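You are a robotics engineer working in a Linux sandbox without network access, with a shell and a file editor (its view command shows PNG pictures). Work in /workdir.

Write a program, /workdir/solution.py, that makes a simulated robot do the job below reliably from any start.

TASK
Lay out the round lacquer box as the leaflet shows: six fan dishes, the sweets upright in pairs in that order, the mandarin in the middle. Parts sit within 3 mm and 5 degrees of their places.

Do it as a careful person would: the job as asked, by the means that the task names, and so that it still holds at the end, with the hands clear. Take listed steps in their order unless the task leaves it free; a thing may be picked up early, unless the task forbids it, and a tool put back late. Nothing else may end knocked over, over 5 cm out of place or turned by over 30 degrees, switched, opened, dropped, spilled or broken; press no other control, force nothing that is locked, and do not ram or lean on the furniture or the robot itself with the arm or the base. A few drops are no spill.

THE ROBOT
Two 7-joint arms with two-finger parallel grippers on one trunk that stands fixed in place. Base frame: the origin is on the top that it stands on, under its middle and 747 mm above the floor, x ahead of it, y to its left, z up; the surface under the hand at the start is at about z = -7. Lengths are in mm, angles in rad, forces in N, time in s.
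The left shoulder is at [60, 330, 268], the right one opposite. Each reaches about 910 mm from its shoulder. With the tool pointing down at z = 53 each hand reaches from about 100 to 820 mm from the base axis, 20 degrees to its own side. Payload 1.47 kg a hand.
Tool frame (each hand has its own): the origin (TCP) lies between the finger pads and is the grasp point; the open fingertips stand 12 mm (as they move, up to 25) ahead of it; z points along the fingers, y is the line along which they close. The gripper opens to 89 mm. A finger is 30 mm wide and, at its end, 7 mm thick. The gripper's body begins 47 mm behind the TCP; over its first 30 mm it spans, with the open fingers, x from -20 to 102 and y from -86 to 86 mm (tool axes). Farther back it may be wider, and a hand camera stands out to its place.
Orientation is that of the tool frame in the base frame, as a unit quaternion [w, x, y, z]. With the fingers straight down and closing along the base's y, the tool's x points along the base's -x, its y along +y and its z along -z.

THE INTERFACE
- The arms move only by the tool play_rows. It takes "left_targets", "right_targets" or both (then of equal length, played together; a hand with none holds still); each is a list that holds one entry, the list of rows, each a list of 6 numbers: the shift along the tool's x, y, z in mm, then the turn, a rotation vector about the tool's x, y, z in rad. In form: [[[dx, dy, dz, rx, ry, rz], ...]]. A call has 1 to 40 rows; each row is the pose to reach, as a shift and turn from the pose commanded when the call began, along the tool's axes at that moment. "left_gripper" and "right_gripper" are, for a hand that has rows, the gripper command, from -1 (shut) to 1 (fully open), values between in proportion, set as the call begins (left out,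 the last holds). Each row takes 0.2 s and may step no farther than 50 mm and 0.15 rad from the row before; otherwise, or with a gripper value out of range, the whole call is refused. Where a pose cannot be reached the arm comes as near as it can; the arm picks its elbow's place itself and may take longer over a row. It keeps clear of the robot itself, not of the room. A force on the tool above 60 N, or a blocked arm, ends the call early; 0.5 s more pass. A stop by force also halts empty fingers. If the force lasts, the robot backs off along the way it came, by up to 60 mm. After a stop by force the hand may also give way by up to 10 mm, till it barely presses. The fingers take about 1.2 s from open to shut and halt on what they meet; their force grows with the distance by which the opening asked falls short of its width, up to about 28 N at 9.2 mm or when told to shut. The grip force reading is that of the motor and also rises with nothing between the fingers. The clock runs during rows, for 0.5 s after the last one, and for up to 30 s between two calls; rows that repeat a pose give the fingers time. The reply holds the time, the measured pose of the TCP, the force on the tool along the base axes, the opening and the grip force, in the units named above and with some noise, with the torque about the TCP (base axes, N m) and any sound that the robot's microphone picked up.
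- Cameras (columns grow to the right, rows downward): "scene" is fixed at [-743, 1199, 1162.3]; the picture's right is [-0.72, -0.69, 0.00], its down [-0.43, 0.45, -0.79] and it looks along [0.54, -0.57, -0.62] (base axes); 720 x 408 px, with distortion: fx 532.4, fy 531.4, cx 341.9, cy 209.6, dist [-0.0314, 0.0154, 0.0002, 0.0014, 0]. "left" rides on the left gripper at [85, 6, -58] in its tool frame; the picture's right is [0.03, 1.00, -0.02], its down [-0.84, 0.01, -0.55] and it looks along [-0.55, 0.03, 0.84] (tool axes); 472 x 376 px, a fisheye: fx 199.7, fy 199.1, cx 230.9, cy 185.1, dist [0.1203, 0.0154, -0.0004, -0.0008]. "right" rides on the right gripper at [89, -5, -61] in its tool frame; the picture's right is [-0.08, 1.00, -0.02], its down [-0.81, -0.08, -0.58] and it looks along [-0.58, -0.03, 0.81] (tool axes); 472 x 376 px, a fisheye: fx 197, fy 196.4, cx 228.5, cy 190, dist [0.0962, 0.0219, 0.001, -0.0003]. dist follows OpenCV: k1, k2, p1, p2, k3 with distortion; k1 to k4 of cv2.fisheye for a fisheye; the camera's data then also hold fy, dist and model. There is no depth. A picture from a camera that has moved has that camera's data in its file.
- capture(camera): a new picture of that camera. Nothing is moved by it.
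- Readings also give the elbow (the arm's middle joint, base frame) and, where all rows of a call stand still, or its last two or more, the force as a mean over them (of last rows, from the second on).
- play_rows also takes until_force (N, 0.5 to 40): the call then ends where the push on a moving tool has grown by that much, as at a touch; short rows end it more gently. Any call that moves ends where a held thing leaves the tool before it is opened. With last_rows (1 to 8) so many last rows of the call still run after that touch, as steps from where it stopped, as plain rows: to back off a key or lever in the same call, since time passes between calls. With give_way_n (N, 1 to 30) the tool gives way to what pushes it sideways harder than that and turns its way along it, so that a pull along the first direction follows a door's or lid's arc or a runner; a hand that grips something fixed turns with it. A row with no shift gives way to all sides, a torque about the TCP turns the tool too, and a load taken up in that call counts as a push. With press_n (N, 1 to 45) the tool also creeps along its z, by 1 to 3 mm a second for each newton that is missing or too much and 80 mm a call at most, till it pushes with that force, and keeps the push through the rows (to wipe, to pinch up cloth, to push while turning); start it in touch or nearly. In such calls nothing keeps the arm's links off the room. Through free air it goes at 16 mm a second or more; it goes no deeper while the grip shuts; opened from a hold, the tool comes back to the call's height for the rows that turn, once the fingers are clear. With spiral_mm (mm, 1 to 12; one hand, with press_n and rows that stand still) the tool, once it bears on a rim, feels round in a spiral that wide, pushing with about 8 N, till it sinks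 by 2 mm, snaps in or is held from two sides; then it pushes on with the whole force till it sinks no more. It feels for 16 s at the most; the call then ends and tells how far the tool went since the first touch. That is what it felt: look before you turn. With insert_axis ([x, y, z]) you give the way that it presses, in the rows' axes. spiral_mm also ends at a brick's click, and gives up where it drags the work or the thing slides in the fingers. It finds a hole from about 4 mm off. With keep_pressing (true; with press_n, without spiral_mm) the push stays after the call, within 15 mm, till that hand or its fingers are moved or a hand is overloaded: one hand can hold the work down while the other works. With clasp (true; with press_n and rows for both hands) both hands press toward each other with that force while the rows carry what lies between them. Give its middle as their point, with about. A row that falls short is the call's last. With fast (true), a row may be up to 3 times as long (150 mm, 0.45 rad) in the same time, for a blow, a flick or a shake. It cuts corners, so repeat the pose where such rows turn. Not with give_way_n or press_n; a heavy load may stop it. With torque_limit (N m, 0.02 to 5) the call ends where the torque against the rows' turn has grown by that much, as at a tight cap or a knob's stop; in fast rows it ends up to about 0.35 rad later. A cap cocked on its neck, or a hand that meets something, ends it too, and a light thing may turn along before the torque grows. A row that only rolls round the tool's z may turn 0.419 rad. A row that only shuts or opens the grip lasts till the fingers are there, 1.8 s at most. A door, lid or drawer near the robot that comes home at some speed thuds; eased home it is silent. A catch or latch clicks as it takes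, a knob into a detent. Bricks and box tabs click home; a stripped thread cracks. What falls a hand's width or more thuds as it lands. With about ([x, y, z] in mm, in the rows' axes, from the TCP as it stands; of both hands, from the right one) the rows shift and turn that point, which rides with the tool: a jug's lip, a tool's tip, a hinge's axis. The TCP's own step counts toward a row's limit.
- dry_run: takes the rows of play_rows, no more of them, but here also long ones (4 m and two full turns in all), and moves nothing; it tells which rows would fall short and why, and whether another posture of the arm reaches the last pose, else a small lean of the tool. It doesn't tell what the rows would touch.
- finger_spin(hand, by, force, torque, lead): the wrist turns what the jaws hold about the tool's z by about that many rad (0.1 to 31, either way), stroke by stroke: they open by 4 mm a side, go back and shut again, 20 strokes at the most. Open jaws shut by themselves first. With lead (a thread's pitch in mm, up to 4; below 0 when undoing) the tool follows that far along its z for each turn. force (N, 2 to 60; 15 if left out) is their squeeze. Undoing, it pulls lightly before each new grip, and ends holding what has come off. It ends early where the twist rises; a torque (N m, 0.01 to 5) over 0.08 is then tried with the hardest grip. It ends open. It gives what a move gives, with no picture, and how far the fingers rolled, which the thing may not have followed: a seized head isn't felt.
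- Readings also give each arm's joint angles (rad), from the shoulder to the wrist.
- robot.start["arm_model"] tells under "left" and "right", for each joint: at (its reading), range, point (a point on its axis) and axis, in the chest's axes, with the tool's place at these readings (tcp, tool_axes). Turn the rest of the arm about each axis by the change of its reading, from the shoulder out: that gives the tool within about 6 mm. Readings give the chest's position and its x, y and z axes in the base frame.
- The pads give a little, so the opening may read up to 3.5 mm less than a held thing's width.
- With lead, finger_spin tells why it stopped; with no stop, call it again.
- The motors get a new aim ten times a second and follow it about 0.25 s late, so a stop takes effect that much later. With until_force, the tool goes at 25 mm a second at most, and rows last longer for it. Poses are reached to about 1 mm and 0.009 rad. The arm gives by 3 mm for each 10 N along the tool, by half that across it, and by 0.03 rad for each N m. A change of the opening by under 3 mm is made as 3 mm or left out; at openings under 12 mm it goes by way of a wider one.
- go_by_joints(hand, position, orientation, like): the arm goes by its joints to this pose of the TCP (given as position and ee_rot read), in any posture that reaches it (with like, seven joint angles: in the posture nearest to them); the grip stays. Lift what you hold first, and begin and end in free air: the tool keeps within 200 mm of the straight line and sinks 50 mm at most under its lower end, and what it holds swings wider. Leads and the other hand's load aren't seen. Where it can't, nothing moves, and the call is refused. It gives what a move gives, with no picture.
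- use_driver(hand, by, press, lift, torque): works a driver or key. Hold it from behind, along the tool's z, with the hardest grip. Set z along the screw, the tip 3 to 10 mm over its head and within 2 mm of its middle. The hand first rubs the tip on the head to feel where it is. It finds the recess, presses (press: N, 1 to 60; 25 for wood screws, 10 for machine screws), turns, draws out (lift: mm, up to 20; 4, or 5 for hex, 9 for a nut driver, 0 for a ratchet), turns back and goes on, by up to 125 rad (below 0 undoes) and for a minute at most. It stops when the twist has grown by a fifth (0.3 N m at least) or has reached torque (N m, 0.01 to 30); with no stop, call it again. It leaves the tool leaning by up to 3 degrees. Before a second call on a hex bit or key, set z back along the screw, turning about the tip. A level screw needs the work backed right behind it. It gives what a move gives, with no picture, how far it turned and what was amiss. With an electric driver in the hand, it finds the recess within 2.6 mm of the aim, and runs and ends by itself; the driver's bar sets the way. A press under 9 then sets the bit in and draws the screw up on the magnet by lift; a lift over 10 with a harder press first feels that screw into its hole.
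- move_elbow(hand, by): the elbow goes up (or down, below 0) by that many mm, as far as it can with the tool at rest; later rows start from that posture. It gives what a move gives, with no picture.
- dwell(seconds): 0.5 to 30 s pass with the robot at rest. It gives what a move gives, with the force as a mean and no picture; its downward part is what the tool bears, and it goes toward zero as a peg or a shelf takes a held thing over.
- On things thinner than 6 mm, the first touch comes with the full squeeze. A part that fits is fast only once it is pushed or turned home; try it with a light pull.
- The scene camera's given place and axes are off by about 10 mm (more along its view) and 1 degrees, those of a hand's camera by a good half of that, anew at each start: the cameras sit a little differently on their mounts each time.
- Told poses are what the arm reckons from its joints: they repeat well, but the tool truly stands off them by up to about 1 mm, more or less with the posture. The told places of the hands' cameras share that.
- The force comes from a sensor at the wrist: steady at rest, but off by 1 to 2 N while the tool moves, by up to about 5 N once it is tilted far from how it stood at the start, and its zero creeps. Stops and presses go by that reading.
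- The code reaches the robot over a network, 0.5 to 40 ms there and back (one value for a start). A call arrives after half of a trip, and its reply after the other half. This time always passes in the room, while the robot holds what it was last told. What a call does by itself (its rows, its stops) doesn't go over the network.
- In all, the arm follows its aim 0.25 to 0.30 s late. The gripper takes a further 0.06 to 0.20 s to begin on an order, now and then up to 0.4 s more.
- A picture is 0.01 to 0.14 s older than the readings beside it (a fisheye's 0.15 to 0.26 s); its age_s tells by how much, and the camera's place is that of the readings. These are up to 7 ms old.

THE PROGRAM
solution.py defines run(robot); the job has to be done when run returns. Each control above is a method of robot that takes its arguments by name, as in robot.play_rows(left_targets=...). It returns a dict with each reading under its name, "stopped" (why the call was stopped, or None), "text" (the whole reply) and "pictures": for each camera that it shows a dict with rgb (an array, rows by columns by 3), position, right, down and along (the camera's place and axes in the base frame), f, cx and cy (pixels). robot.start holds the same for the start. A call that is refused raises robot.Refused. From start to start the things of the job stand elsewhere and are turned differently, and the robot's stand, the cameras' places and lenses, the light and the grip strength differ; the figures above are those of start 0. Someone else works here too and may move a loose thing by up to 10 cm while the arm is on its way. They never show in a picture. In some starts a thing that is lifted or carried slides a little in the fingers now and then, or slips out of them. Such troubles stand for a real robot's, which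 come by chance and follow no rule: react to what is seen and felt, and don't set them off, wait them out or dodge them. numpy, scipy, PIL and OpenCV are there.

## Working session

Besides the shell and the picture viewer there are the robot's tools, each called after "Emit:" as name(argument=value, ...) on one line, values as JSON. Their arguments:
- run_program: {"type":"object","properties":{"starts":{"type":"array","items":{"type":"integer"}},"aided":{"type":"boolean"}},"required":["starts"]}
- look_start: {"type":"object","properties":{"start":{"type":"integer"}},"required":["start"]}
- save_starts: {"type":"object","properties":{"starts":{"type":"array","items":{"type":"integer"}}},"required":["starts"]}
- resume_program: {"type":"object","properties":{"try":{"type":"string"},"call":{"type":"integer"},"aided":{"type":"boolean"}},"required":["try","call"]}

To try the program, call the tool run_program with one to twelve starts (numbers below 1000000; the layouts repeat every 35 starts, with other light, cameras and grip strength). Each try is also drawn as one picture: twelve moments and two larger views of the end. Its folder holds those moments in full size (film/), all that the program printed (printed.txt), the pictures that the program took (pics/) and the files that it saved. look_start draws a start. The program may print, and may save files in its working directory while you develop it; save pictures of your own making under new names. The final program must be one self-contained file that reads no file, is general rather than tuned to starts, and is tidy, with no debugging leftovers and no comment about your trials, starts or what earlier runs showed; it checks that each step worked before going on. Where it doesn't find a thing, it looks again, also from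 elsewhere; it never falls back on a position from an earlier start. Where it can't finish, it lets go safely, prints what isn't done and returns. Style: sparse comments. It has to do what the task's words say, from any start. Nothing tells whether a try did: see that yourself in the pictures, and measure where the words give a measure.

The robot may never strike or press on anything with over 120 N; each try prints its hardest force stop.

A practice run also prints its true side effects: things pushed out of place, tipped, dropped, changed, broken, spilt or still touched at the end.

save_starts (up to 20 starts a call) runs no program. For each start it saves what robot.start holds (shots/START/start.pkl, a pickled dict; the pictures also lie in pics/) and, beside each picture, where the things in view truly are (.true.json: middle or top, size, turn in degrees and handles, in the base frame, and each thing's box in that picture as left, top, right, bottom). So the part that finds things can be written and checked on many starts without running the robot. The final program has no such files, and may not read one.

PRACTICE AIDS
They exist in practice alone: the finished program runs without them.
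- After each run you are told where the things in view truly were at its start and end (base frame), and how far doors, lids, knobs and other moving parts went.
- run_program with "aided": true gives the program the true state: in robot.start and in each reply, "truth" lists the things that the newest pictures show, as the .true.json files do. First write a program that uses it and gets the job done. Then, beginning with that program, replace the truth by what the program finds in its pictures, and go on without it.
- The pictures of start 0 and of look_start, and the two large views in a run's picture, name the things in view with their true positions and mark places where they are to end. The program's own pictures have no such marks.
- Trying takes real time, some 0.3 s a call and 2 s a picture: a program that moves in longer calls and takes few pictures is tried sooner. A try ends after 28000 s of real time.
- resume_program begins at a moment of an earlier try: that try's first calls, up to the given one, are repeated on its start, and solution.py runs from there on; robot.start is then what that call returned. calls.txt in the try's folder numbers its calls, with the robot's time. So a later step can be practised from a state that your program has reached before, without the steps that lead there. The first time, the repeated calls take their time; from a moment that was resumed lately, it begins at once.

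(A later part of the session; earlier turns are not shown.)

```bash
cd /workdir && ls && wc -l src/*.py && cat src/a_shapes.py src/b_view.py src/c_fit.py
```

```text
data
dev
mk
nt
pics
runs
shots
solution.py
src
start0
tmp
  257 src/a_shapes.py
   88 src/b_view.py
  166 src/c_fit.py
  220 src/d_find.py
  168 src/e_hand.py
  125 src/f_scene.py
  280 src/g_plan.py
  394 src/h_job.py
 1698 total
"""Lay out the lacquer box: six fan dishes, the sweets in pairs, the mandarin in the middle.

Lengths are in mm. Heights count from the table top, which each hand finds by touch.
A pose is (x, y, z, roll, tilt): roll is the tool's yaw against the line from the arm's base,
tilt leans the tool about the line on which the fingers close, camera side up.
"""
import re
from contextlib import suppress
from dataclasses import dataclass, replace
from functools import cached_property
from itertools import product

import cv2
import numpy as np
from scipy import ndimage, optimize
from scipy.spatial.transform import Rotation

# Sizes for a box of radius 120; they are all scaled by the box as measured.
BOX_RADIUS, BOX_FLOOR, BOX_HEIGHT, DIVIDER_HEIGHT = 120.0, 8.0, 19.0, 16.0
RING_BEAD, RIM_BEAD, BEAD_HEIGHT = 47.7, 117.8, 19.7
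DISH_INNER, DISH_OUTER, DISH_SIDE, DISH_WALL = 52.8, 111.5, 2.6, 3.8
DISH_MIDDLE, DISH_HEIGHT, DISH_FLOOR = 82.15, 22.3, 4.0
TRAY_FLOOR, TRAY_HEIGHT = 4.2, 13.0

# A finger is a flat plate with a rib on its back that begins a little above the tip.
PLATE_HALF, PLATE_THICK, RIB_HALF, RIB_THICK, RIB_START = 15.0, 7.2, 7.5, 13.8, 8.2

# From the leaflet: one pair to a dish, anticlockwise from the dish on the right.
SWEETS = ("sesame ball", "green tea ball", "cocoa cookie", "rose coconut ball", "almond cookie", "taro swirl puff")
PAIR_RADIUS, PAIR_ANGLE = 85.0, np.radians(13)
PLACES = {"dish": [(cell,) for cell in range(6)],
          **{kind: [(cell, -1), (cell, 1)] for cell, kind in enumerate(SWEETS)},
          "mandarin": [()]}

# Against white: log(red / green), log(blue / green), log(green), and how far each may stray.
COLOURS = {
    "sesame ball": ((0.20, -0.72, -0.25), (0.08, 0.22, 0.35)),
    "green tea ball": ((-0.25, -0.58, -0.27), (0.08, 0.22, 0.35)),
    "cocoa cookie": ((0.55, -0.68, -1.25), (0.11, 0.35, 0.40)),
    "rose coconut ball": ((0.41, 0.16, -0.39), (0.10, 0.11, 0.35)),
    "almond cookie": ((0.05, -0.15, -0.03), (0.04, 0.06, 0.30)),
    "taro swirl puff": ((0.27, 0.56, -0.71), (0.09, 0.13, 0.35)),
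    "mandarin": ((0.50, -1.25, -0.15), (0.13, 0.45, 0.40)),
}

SIXTH = np.pi / 3
UP = np.array([0.0, 0.0, 1.0])


class Trouble(Exception):
    """A step did not work out."""


def unit(angle):
    angle = np.asarray(angle, float)
    return np.stack([np.cos(angle), np.sin(angle), np.zeros_like(angle)], -1)


def turned(points, angle):
    x, y, z = np.moveaxis(np.asarray(points, float), -1, 0)
    c, s = np.cos(angle), np.sin(angle)
    return np.stack(np.broadcast_arrays(c * x - s * y, s * x + c * y, z), -1)


def bearing(offset):
    return np.arctan2(offset[..., 1], offset[..., 0])


def span(offset):
    return np.hypot(offset[..., 0], offset[..., 1])


def wrapped(angle, period=2 * np.pi):
    return (angle + period / 2) % period - period / 2


def excess(value):
    return np.maximum(value, 0)


def normalised(vectors):
    return vectors / (np.linalg.norm(vectors, axis=-1, keepdims=True) + 1e-12)


def lattice(*axes):
    return np.stack(np.meshgrid(*axes, indexing="ij"), -1).astype(float)


CIRCLE = unit(np.linspace(0, 2 * np.pi, 72, endpoint=False))


@dataclass(frozen=True)
class Round:
    """Looks like a cylinder about the height `waist`, its edges rounded by `fillet`.

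    It is `width` wide to fingers that reach down to `grip_height`.
    """
    radius: float
    height: float
    waist: float
    fillet: float
    width: float
    grip_height: float
    squeeze: float


BALL = Round(16.0, 27.3, 11.3, 16.0, 30.0, 10.5, 2.0)
COOKIE = Round(15.3, 16.4, 8.2, 2.5, 32.0, 8.6, 2.0)
MANDARIN = Round(26.5, 47.0, 23.5, 23.5, 53.0, 17.0, 4.0)
BALL_AT_RIM = 25.2


def dish_distance(points):
    """Signed level distance from a dish's outer faces, for unscaled points in its own frame."""
    x, y = points[..., 0] + DISH_MIDDLE, np.abs(points[..., 1])
    radius = np.hypot(x, y)
    side = y * np.cos(SIXTH / 2) - x * np.sin(SIXTH / 2) + DISH_SIDE
    return np.maximum(np.maximum(radius - DISH_OUTER, DISH_INNER - radius), side)


def dish_rim():
    """Points along the middle of the top of a dish's walls, with their outward normals."""
    half = DISH_WALL / 2
    points, normals = [], []
    for radius, sign, count in ((DISH_OUTER - half, 1, 31), (DISH_INNER + half, -1, 14)):
        end = SIXTH / 2 - (DISH_SIDE + half + 3) / radius
        out = unit(np.linspace(-end, end, count))
        points.append(radius * out)
        normals.append(sign * out)
    for sign in (1, -1):
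        out = unit(sign * (SIXTH / 2 + np.pi / 2))
        along = np.linspace(DISH_INNER + 5, DISH_OUTER - 5, 19)[:, None]
        points.append(along * unit(sign * SIXTH / 2) - (DISH_SIDE + half) * out)
        normals.append(np.tile(out, (19, 1)))
    return np.concatenate(points) + [-DISH_MIDDLE, 0, DISH_HEIGHT], np.concatenate(normals)


RIM_POINTS, RIM_NORMALS = dish_rim()


@dataclass(eq=False)
class Thing:
    """A part of the set. `at` is the middle of its foot; a dish's `yaw` points at its long wall."""
    kind: str
    at: np.ndarray
    scale: float
    yaw: float = 0.0
    place: tuple = None
    belief: float = 1.0
    corrections: int = 0

    @property
    def extent(self):
        return 65.0 if self.kind == "dish" else self.shape.radius * self.scale

    @property
    def shape(self):
        return MANDARIN if self.kind == "mandarin" else COOKIE if "cookie" in self.kind else BALL

    def distance(self, points):
        local = turned(points - self.at, -self.yaw) / self.scale
        z = local[..., 2]
        if self.kind == "dish":
            level = dish_distance(local)
            cavity = np.minimum(-level - DISH_WALL, z - DISH_FLOOR)
            gap = np.maximum(np.maximum(level, z - DISH_HEIGHT), cavity)
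        else:
            shape = self.shape
            gap = np.hypot(excess(span(local) - shape.radius + shape.fillet),
                           excess(z - shape.height + shape.fillet)) - shape.fillet
        return self.scale * np.maximum(gap, -z)


@dataclass(eq=False)
class Box:
    """`at` is the middle of its foot; `yaw` points at the place of the first dish."""
    at: np.ndarray
    yaw: float
    scale: float
    extent = 130.0

    def place(self, key):
        """The part that belongs at a place: (cell,) is a dish, (cell, side) a sweet, () the mandarin."""
        if not key:
            return Thing("mandarin", self.at + self.scale * BOX_FLOOR * UP, self.scale, 0.0, key)
        yaw = self.yaw + key[0] * SIXTH
        if len(key) == 1:
            at = DISH_MIDDLE * unit(yaw) + BOX_FLOOR * UP
            return Thing("dish", self.at + self.scale * at, self.scale, yaw, key)
        yaw += key[1] * PAIR_ANGLE
        at = PAIR_RADIUS * unit(yaw) + (BOX_FLOOR + DISH_FLOOR) * UP
        return Thing(SWEETS[key[0]], self.at + self.scale * at, self.scale, yaw, key)

    def distance(self, points):
        local = (points - self.at) / self.scale
        walls = np.minimum(np.abs(span(local) - RING_BEAD), np.abs(span(local) - RIM_BEAD + 1)) - 3.3
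        return self.scale * np.maximum(walls, local[..., 2] - BOX_HEIGHT)


@dataclass(eq=False)
class Tray:
    at: np.ndarray
    yaw: float
    scale: float
    half_size: np.ndarray
    extent = 200.0

    def level_gap(self, points):
        return (np.abs(turned(points - self.at, -self.yaw)[..., :2]) - self.half_size).max(-1)

    def distance(self, points):
        return np.maximum(np.abs(self.level_gap(points) + 3.5) - 3.5, points[..., 2] - TRAY_HEIGHT * self.scale)


def nearest_gap(bodies, points, cap=30.0):
    gap = np.full(points.shape[:-1], cap)
    for body in bodies:
        near = span(points - body.at) < cap + body.extent
        gap[near] = np.minimum(gap[near], body.distance(points[near]))
    return gap


def stand_gap(points, side=0):
    """Distance from the arms' columns and foot plates, the mast, and the shoulder of the arm not on `side`."""
    x, y, z = np.moveaxis(points, -1, 0)
    column = np.hypot(x - 60, np.abs(y) - 330) - 62 - (y * side < 0) * np.clip(z - 130, 0, 48)
    plate = np.maximum(np.maximum(np.abs(x - 55) - 87, np.abs(np.abs(y) - 330) - 65), z - 10)
    return np.minimum(np.minimum(column, plate), np.hypot(x, y) - 52)


def tip_ahead(opening):
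    """How far the fingertips stand ahead of the TCP; the fingers swing on 55 mm links."""
    return np.sqrt(55.0 ** 2 - (opening / 2 - 8.95) ** 2) - 30.0


def gripper_parts(opening):
    """The gripper as convex clouds of points in the tool frame: both fingers, their links, the body."""
    tip, half = tip_ahead(opening), opening / 2
    ends, faces = [-PLATE_HALF, PLATE_HALF], [half, half + PLATE_THICK]
    finger = [lattice(np.linspace(*ends, 17), faces, [tip]),
              lattice(ends, np.linspace(*faces, 4), tip - np.array([0, 2, 4, 6, 8, 11, 15, 20, 28, 40])),
              lattice(np.linspace(-RIB_HALF, RIB_HALF, 5), half + np.linspace(9, RIB_THICK, 3), [tip - RIB_START]),
              lattice([-RIB_HALF, 0, RIB_HALF], [half + RIB_THICK], tip - np.array([14, 20, 30, 40]))]
    link = [lattice([-17, 17], [half - 2, half + 22], [tip - 40]), lattice([-17, 17], [15, 62], [-65, -80])]
    body = [lattice([-20, 22], np.linspace(-55, 55, 7), [-47, -77])]
    finger, link, body = (np.concatenate([grid.reshape(-1, 3) for grid in part]) for part in (finger, link, body))
    return [finger, finger * [1, -1, 1], link, link * [1, -1, 1], body]


def hand_bulk(opening):
    """Points on all of the hand but its fingers, with the camera and the wrist."""
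    knuckles = lattice([-20, 20], np.array([-1, 1]) * (62 + 0.27 * opening), [-47, -77])
    camera = lattice([45, 68, 102], [-25, 0, 25], [-47, -75])
    wrist = 52 * CIRCLE[::6] + np.array([-95, -150, -210, -270])[:, None, None] * UP
    return np.concatenate([part.reshape(-1, 3) for part in gripper_parts(opening)[2:] + [knuckles, camera, wrist]])


def camera_place(picture):
    u, _, v = np.linalg.svd(np.array([picture["right"], picture["down"], picture["along"]], float).T)
    return np.array(picture["position"], float), u @ v


def chroma_of(rgb):
    """log(red / green), log(blue / green) and log(green) at each pixel."""
    level = np.log(cv2.GaussianBlur(rgb, (0, 0), 0.8) + 10)
    return np.dstack([level[..., 0] - level[..., 1], level[..., 2] - level[..., 1], level[..., 1]])


class View:
    """A picture from a hand's fisheye camera, with the camera's place corrected for its mount."""

    def __init__(self, picture, hand):
        self.hand, self.opening = hand, hand.opening
        self.rgb = picture["rgb"].astype(np.float32)
        self.focal = np.array([picture["f"], picture["fy"]])
        self.centre = np.array([picture["cx"], picture["cy"]])
        self.lens = np.r_[np.asarray(picture["dist"], float)[::-1], 1]
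        self.told = camera_place(picture)
        self.correct(hand.mount_error)

    def correct(self, error):
        position, axes = self.told[0] - self.hand.table * UP, self.told[1]
        self.tool_axes = axes @ self.hand.mount[1].T
        self.tool = position - self.tool_axes @ self.hand.mount[0]
        self.position = position + axes @ error[:3]
        self.axes = axes @ Rotation.from_rotvec(error[3:]).as_matrix()
        self.__dict__.pop("unhidden", None)

    def pixels(self, points):
        local = (points - self.position) @ self.axes
        across = span(local) + 1e-9
        angle = np.minimum(np.arctan2(across, local[..., 2]), 1.7)
        stretch = angle * np.polyval(self.lens, angle ** 2) / across
        return local[..., :2] * stretch[..., None] * self.focal + self.centre

    def sample(self, image, points):
        pixels = self.pixels(points).astype(np.float32)
        flat = np.resize(pixels, (pixels.size // 2048 + 1, 1024, 2))
        values = cv2.remap(image, flat, None, cv2.INTER_LINEAR).reshape(-1, *image.shape[2:])
        return values[:pixels.size // 2].reshape(pixels.shape[:-1] + image.shape[2:])

    def sees(self, points, past=()):
        """Whether points are in the picture, hidden neither by the gripper nor by the bodies `past`."""
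        between_fingers = (np.abs((points - self.tool) @ self.tool_axes) < [60, self.opening / 2 - 0.5, 60]).all(-1)
        seen = (self.sample(self.unhidden, points) > 0.99) | between_fingers & (self.opening > 15)
        if past:
            sight = points[:, None] + np.arange(3.0, 90, 3)[:, None] * normalised(self.position - points)[:, None]
            seen &= nearest_gap(past, sight, cap=2.0).min(1) > 0.8
        return seen

    def steepness(self, points):
        """Cosine of the angle between the vertical and the line of sight."""
        return normalised(self.position - points)[..., 2]

    def worth(self, at):
        """How good the view is of a small thing at this place."""
        return self.sees(at + 20 * CIRCLE[::6]).mean() * (self.steepness(at) / np.linalg.norm(self.position - at) * 300) ** 2

    @cached_property
    def unhidden(self):
        hidden = np.ones(self.rgb.shape[:2], np.uint8)
        cv2.circle(hidden, np.round(self.centre).astype(int), 228, 0, -1)
        for part in gripper_parts(self.opening):
            pixels = self.pixels(self.tool + part @ self.tool_axes.T)
            cv2.fillConvexPoly(hidden, cv2.convexHull(np.round(pixels).astype(np.int32)), 1)
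        return 1 - cv2.dilate(hidden, np.ones((5, 5), np.uint8), borderValue=1).astype(np.float32)

    @cached_property
    def chroma(self):
        return chroma_of(self.rgb)

    @cached_property
    def plain_chroma(self):
        """The chroma without light specks, such as seeds and sprinkles."""
        return chroma_of(cv2.morphologyEx(self.rgb, cv2.MORPH_OPEN, cv2.getStructuringElement(cv2.MORPH_ELLIPSE, (5, 5))))

    def colour(self, points):
        """The chroma at points, against that of the table's wood, which takes out the camera's cast."""
        return self.sample(self.chroma, points) - np.r_[self.hand.wood, 0].astype(np.float32)


def best_views(views, at, count=2):
    return sorted(views, key=lambda view: -view.worth(at))[:count]


STEP = 0.25
GOLD, BROWN, CREAM = np.array([[0.0, 1.0, -0.6], [-0.3, 1.0, -1.0], [0.8, 0.7, -0.9]])
DIVIDER_RADII = np.linspace(58, 106, 10)


def profiles(view, image, points, normals, length):
    """The image along each normal."""
    steps = np.arange(-round(length / STEP), round(length / STEP) + 1) * STEP
    line = points[:, None] + steps[:, None] * normals[:, None]
    return ndimage.gaussian_filter1d(view.sample(image, line), 1.5, axis=1)


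def peaks(response):
    index = response[:, 1:-1].argmax(1) + 1
    before, top, after = (response[np.arange(len(response)), index + k] for k in (-1, 0, 1))
    shift = np.clip((before - after) / (2 * np.minimum(before + after - 2 * top, -1e-6)), -1, 1)
    return (index + shift - response.shape[1] // 2) * STEP, np.where(top >= np.maximum(before, after), top, 0)


def line_tracer(tints, flank=3.0):
    """Finds where a thin line crosses each normal that is stronger in its tint than both its sides."""
    def trace(view, points, normals, reach):
        colours = profiles(view, view.rgb, points, normals, reach + flank)
        level, k = (colours * np.reshape(tints, (-1, 1, 3))).sum(2), round(flank / STEP)
        left, middle, right = level[:, :-2 * k], level[:, k:-k], level[:, 2 * k:]
        shift, strength = peaks(middle - (left + right) / 4 - np.maximum(left, right) / 2)
        return shift, True, strength > 3
    return trace


def trace_edge(view, points, normals, reach, flank=2.5):
    """Finds where round a closed outline a thing's own colour has given way to that of its background."""
    colours = profiles(view, view.plain_chroma, points, normals, reach + flank)
    seen = view.sees(points + np.linspace(-1, 1, 5)[:, None, None] * (reach + flank) * normals).all(0)
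    k, weights = round(flank / STEP), seen[:, None, None] + 1e-6
    colours, weights = (ndimage.gaussian_filter1d(a, 2, axis=0, mode="wrap") for a in (colours * weights, weights))
    colours = colours / weights * [1, 1, 0.2]
    colours -= colours[:, -k:].mean(1, keepdims=True)
    change = colours[:, :k].mean(1, keepdims=True)
    own = (colours * change).sum(2) / ((change ** 2).sum(2) + 1e-9)
    return np.clip((own - 0.35) / 0.3, -0.5, 0.5).sum(1) * STEP, seen, np.linalg.norm(change[:, 0], axis=1) > 0.03


def fit_outline(views, outline, trace, start, spread, reaches, past=()):
    """Fit `outline(values, view)` to what `trace` finds across it, in ever narrower bands.

    Returns the values and the share of the points in view that agree with them.
    """
    values, spread = np.array(start, float), np.array(spread, float)
    for reach in reaches:
        marks, in_view = [], 0
        for view in views:
            points, normals, tangents = outline(values, view)
            shift, seen, found = trace(view, points, normals, reach)
            seen = seen & view.sees(points, past)
            planes = normalised(np.cross(points + shift[:, None] * normals - view.position, tangents))
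            marks.append((seen & found, planes[seen & found] @ view.axes))
            in_view += seen.sum()

        def misses(trial):
            parts = []
            for view, (used, planes) in zip(views, marks):
                rays = normalised(outline(trial, view)[0][used] - view.position) @ view.axes
                parts.append(view.focal[0] * (rays * planes).sum(1))
            return np.concatenate(parts + [0.5 * (trial - start) / spread])

        result = optimize.least_squares(misses, values, loss="cauchy", f_scale=0.25 * reach, x_scale=spread,
                                        ftol=1e-5, max_nfev=25)
        values = result.x
    pixel = np.mean([np.linalg.norm(outline(values, view)[0].mean(0) - view.position) / view.focal[0] for view in views])
    agree = np.abs(result.fun[:-len(values)]) < max(1.0, 0.8 / pixel)
    return values, agree.sum() / max(in_view, len(points) / 4)


def box_lines(box, dishes=()):
    """The beads, dividers and dish rims of the box, unscaled in its own frame: points, normals, tints."""
    lines = [(radius * CIRCLE + BEAD_HEIGHT * UP, CIRCLE, GOLD) for radius in (RING_BEAD, RIM_BEAD)]
    filled = [dish.place[0] for dish in dishes]
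    for cell in range(6):
        if cell not in filled and (cell + 1) % 6 not in filled:
            out = np.tile(unit((cell + 0.5) * SIXTH), (len(DIVIDER_RADII), 1))
            lines.append((DIVIDER_RADII[:, None] * out + (BOX_FLOOR + DIVIDER_HEIGHT) / 2 * UP, np.cross(UP, out), BROWN))
    for dish in dishes:
        at, yaw = turned(dish.at - box.at, -box.yaw) / box.scale, dish.yaw - box.yaw
        lines.append((at + turned(RIM_POINTS[::2], yaw), turned(RIM_NORMALS[::2], yaw), CREAM))
    return [np.concatenate([np.broadcast_to(line[k], line[0].shape) for line in lines]) for k in range(3)]


def posed_lines(points, normals, at, yaw, scale):
    normals = turned(normals, yaw)
    return at + scale * turned(points, yaw), normals, np.cross(UP, normals)


def box_yaw(views, box, dishes=()):
    """The turn, within a sixth, at which the box's lines stand out most."""
    points, normals, tints = box_lines(box, dishes)
    yaws, votes = box.yaw + np.radians(np.arange(-30, 30, 1.5)), []
    for yaw in yaws:
        line, across, _ = posed_lines(points, normals, box.at, yaw, box.scale)
        votes.append(0)
        for view in views:
            left, middle, right = ((view.sample(view.rgb, line + k * across) * tints).sum(1) for k in (-4, 0, 4))
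            votes[-1] += (np.clip(middle - np.maximum(left, right), 0, 15) * view.sees(line)).sum()
    return yaws[np.argmax(votes)]


def fit_mount(views, error, box, height_spread, reaches):
    """Fit the error of the camera's mount together with the empty box, seen with the wrist rolled."""
    points, normals, tints = box_lines(box)

    def outline(values, view):
        view.correct(values[:6])
        return posed_lines(points, normals, values[6:9], *values[9:])

    start = np.r_[error, box.at, box.yaw, box.scale]
    spread = np.r_[[6.0] * 3, [0.01] * 3, 10, 10, height_spread, 0.1, 0.05]
    values, share = fit_outline(views, outline, line_tracer(tints), start, spread, reaches)
    for view in views:
        view.correct(values[:6])
    return values[:6], Box(values[6:9], *values[9:]), share


def fit_box(views, box, dishes, past, reaches=(3, 2)):
    points, normals, tints = box_lines(box, dishes)

    def outline(values, view):
        return posed_lines(points, normals, values[:3], values[3], box.scale)

    values, share = fit_outline(views, outline, line_tracer(tints), np.r_[box.at, box.yaw], [3, 3, 0.3, 0.02], reaches, past)
    return Box(values[:3], values[3], box.scale), share


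def fit_dish(views, dish, past=(), reaches=(6, 3.5, 2.5), height_spread=0.02):
    """The dish as fitted to the bright top of its walls."""
    def outline(values, view):
        return posed_lines(RIM_POINTS, RIM_NORMALS, values[:3], values[3], dish.scale)

    start, spread = np.r_[dish.at, dish.yaw], [8, 8, height_spread, 0.15]
    values, share = fit_outline(views, outline, line_tracer(CREAM), start, spread, reaches, past)
    return replace(dish, at=values[:3], yaw=values[3]), share


def silhouette(thing, view):
    """The outline of a round thing as a view sees it, relative to the thing's foot."""
    shape = thing.shape
    towards = view.position - thing.at - thing.scale * shape.waist * UP
    lean = thing.scale * shape.radius / np.linalg.norm(towards)
    across = normalised(np.cross(towards, view.axes[:, 1]))
    ring = CIRCLE[:, :2] @ [across, normalised(np.cross(towards, across))]
    normals = np.sqrt(1 - lean ** 2) * ring + lean * normalised(towards)
    points = shape.fillet * normals + (shape.radius - shape.fillet) * normalised(normals * [1, 1, 0])
    points[:, 2] += shape.waist + (shape.height - shape.waist - shape.fillet) * np.sign(normals[:, 2])
    return thing.scale * points, normals, np.cross(towards, normals)


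def fit_round(views, thing, past=(), reaches=(5, 3, 2.5), spread=(8, 8, 0.02)):
    shapes = {view: silhouette(thing, view) for view in views}

    def outline(values, view):
        points, normals, tangents = shapes[view]
        return values[:3] + points + values[3] * normals, normals, tangents

    values, share = fit_outline(views, outline, trace_edge, np.r_[thing.at, 0], np.r_[spread, 0.3], reaches, past)
    return replace(thing, at=values[:3]), share
```

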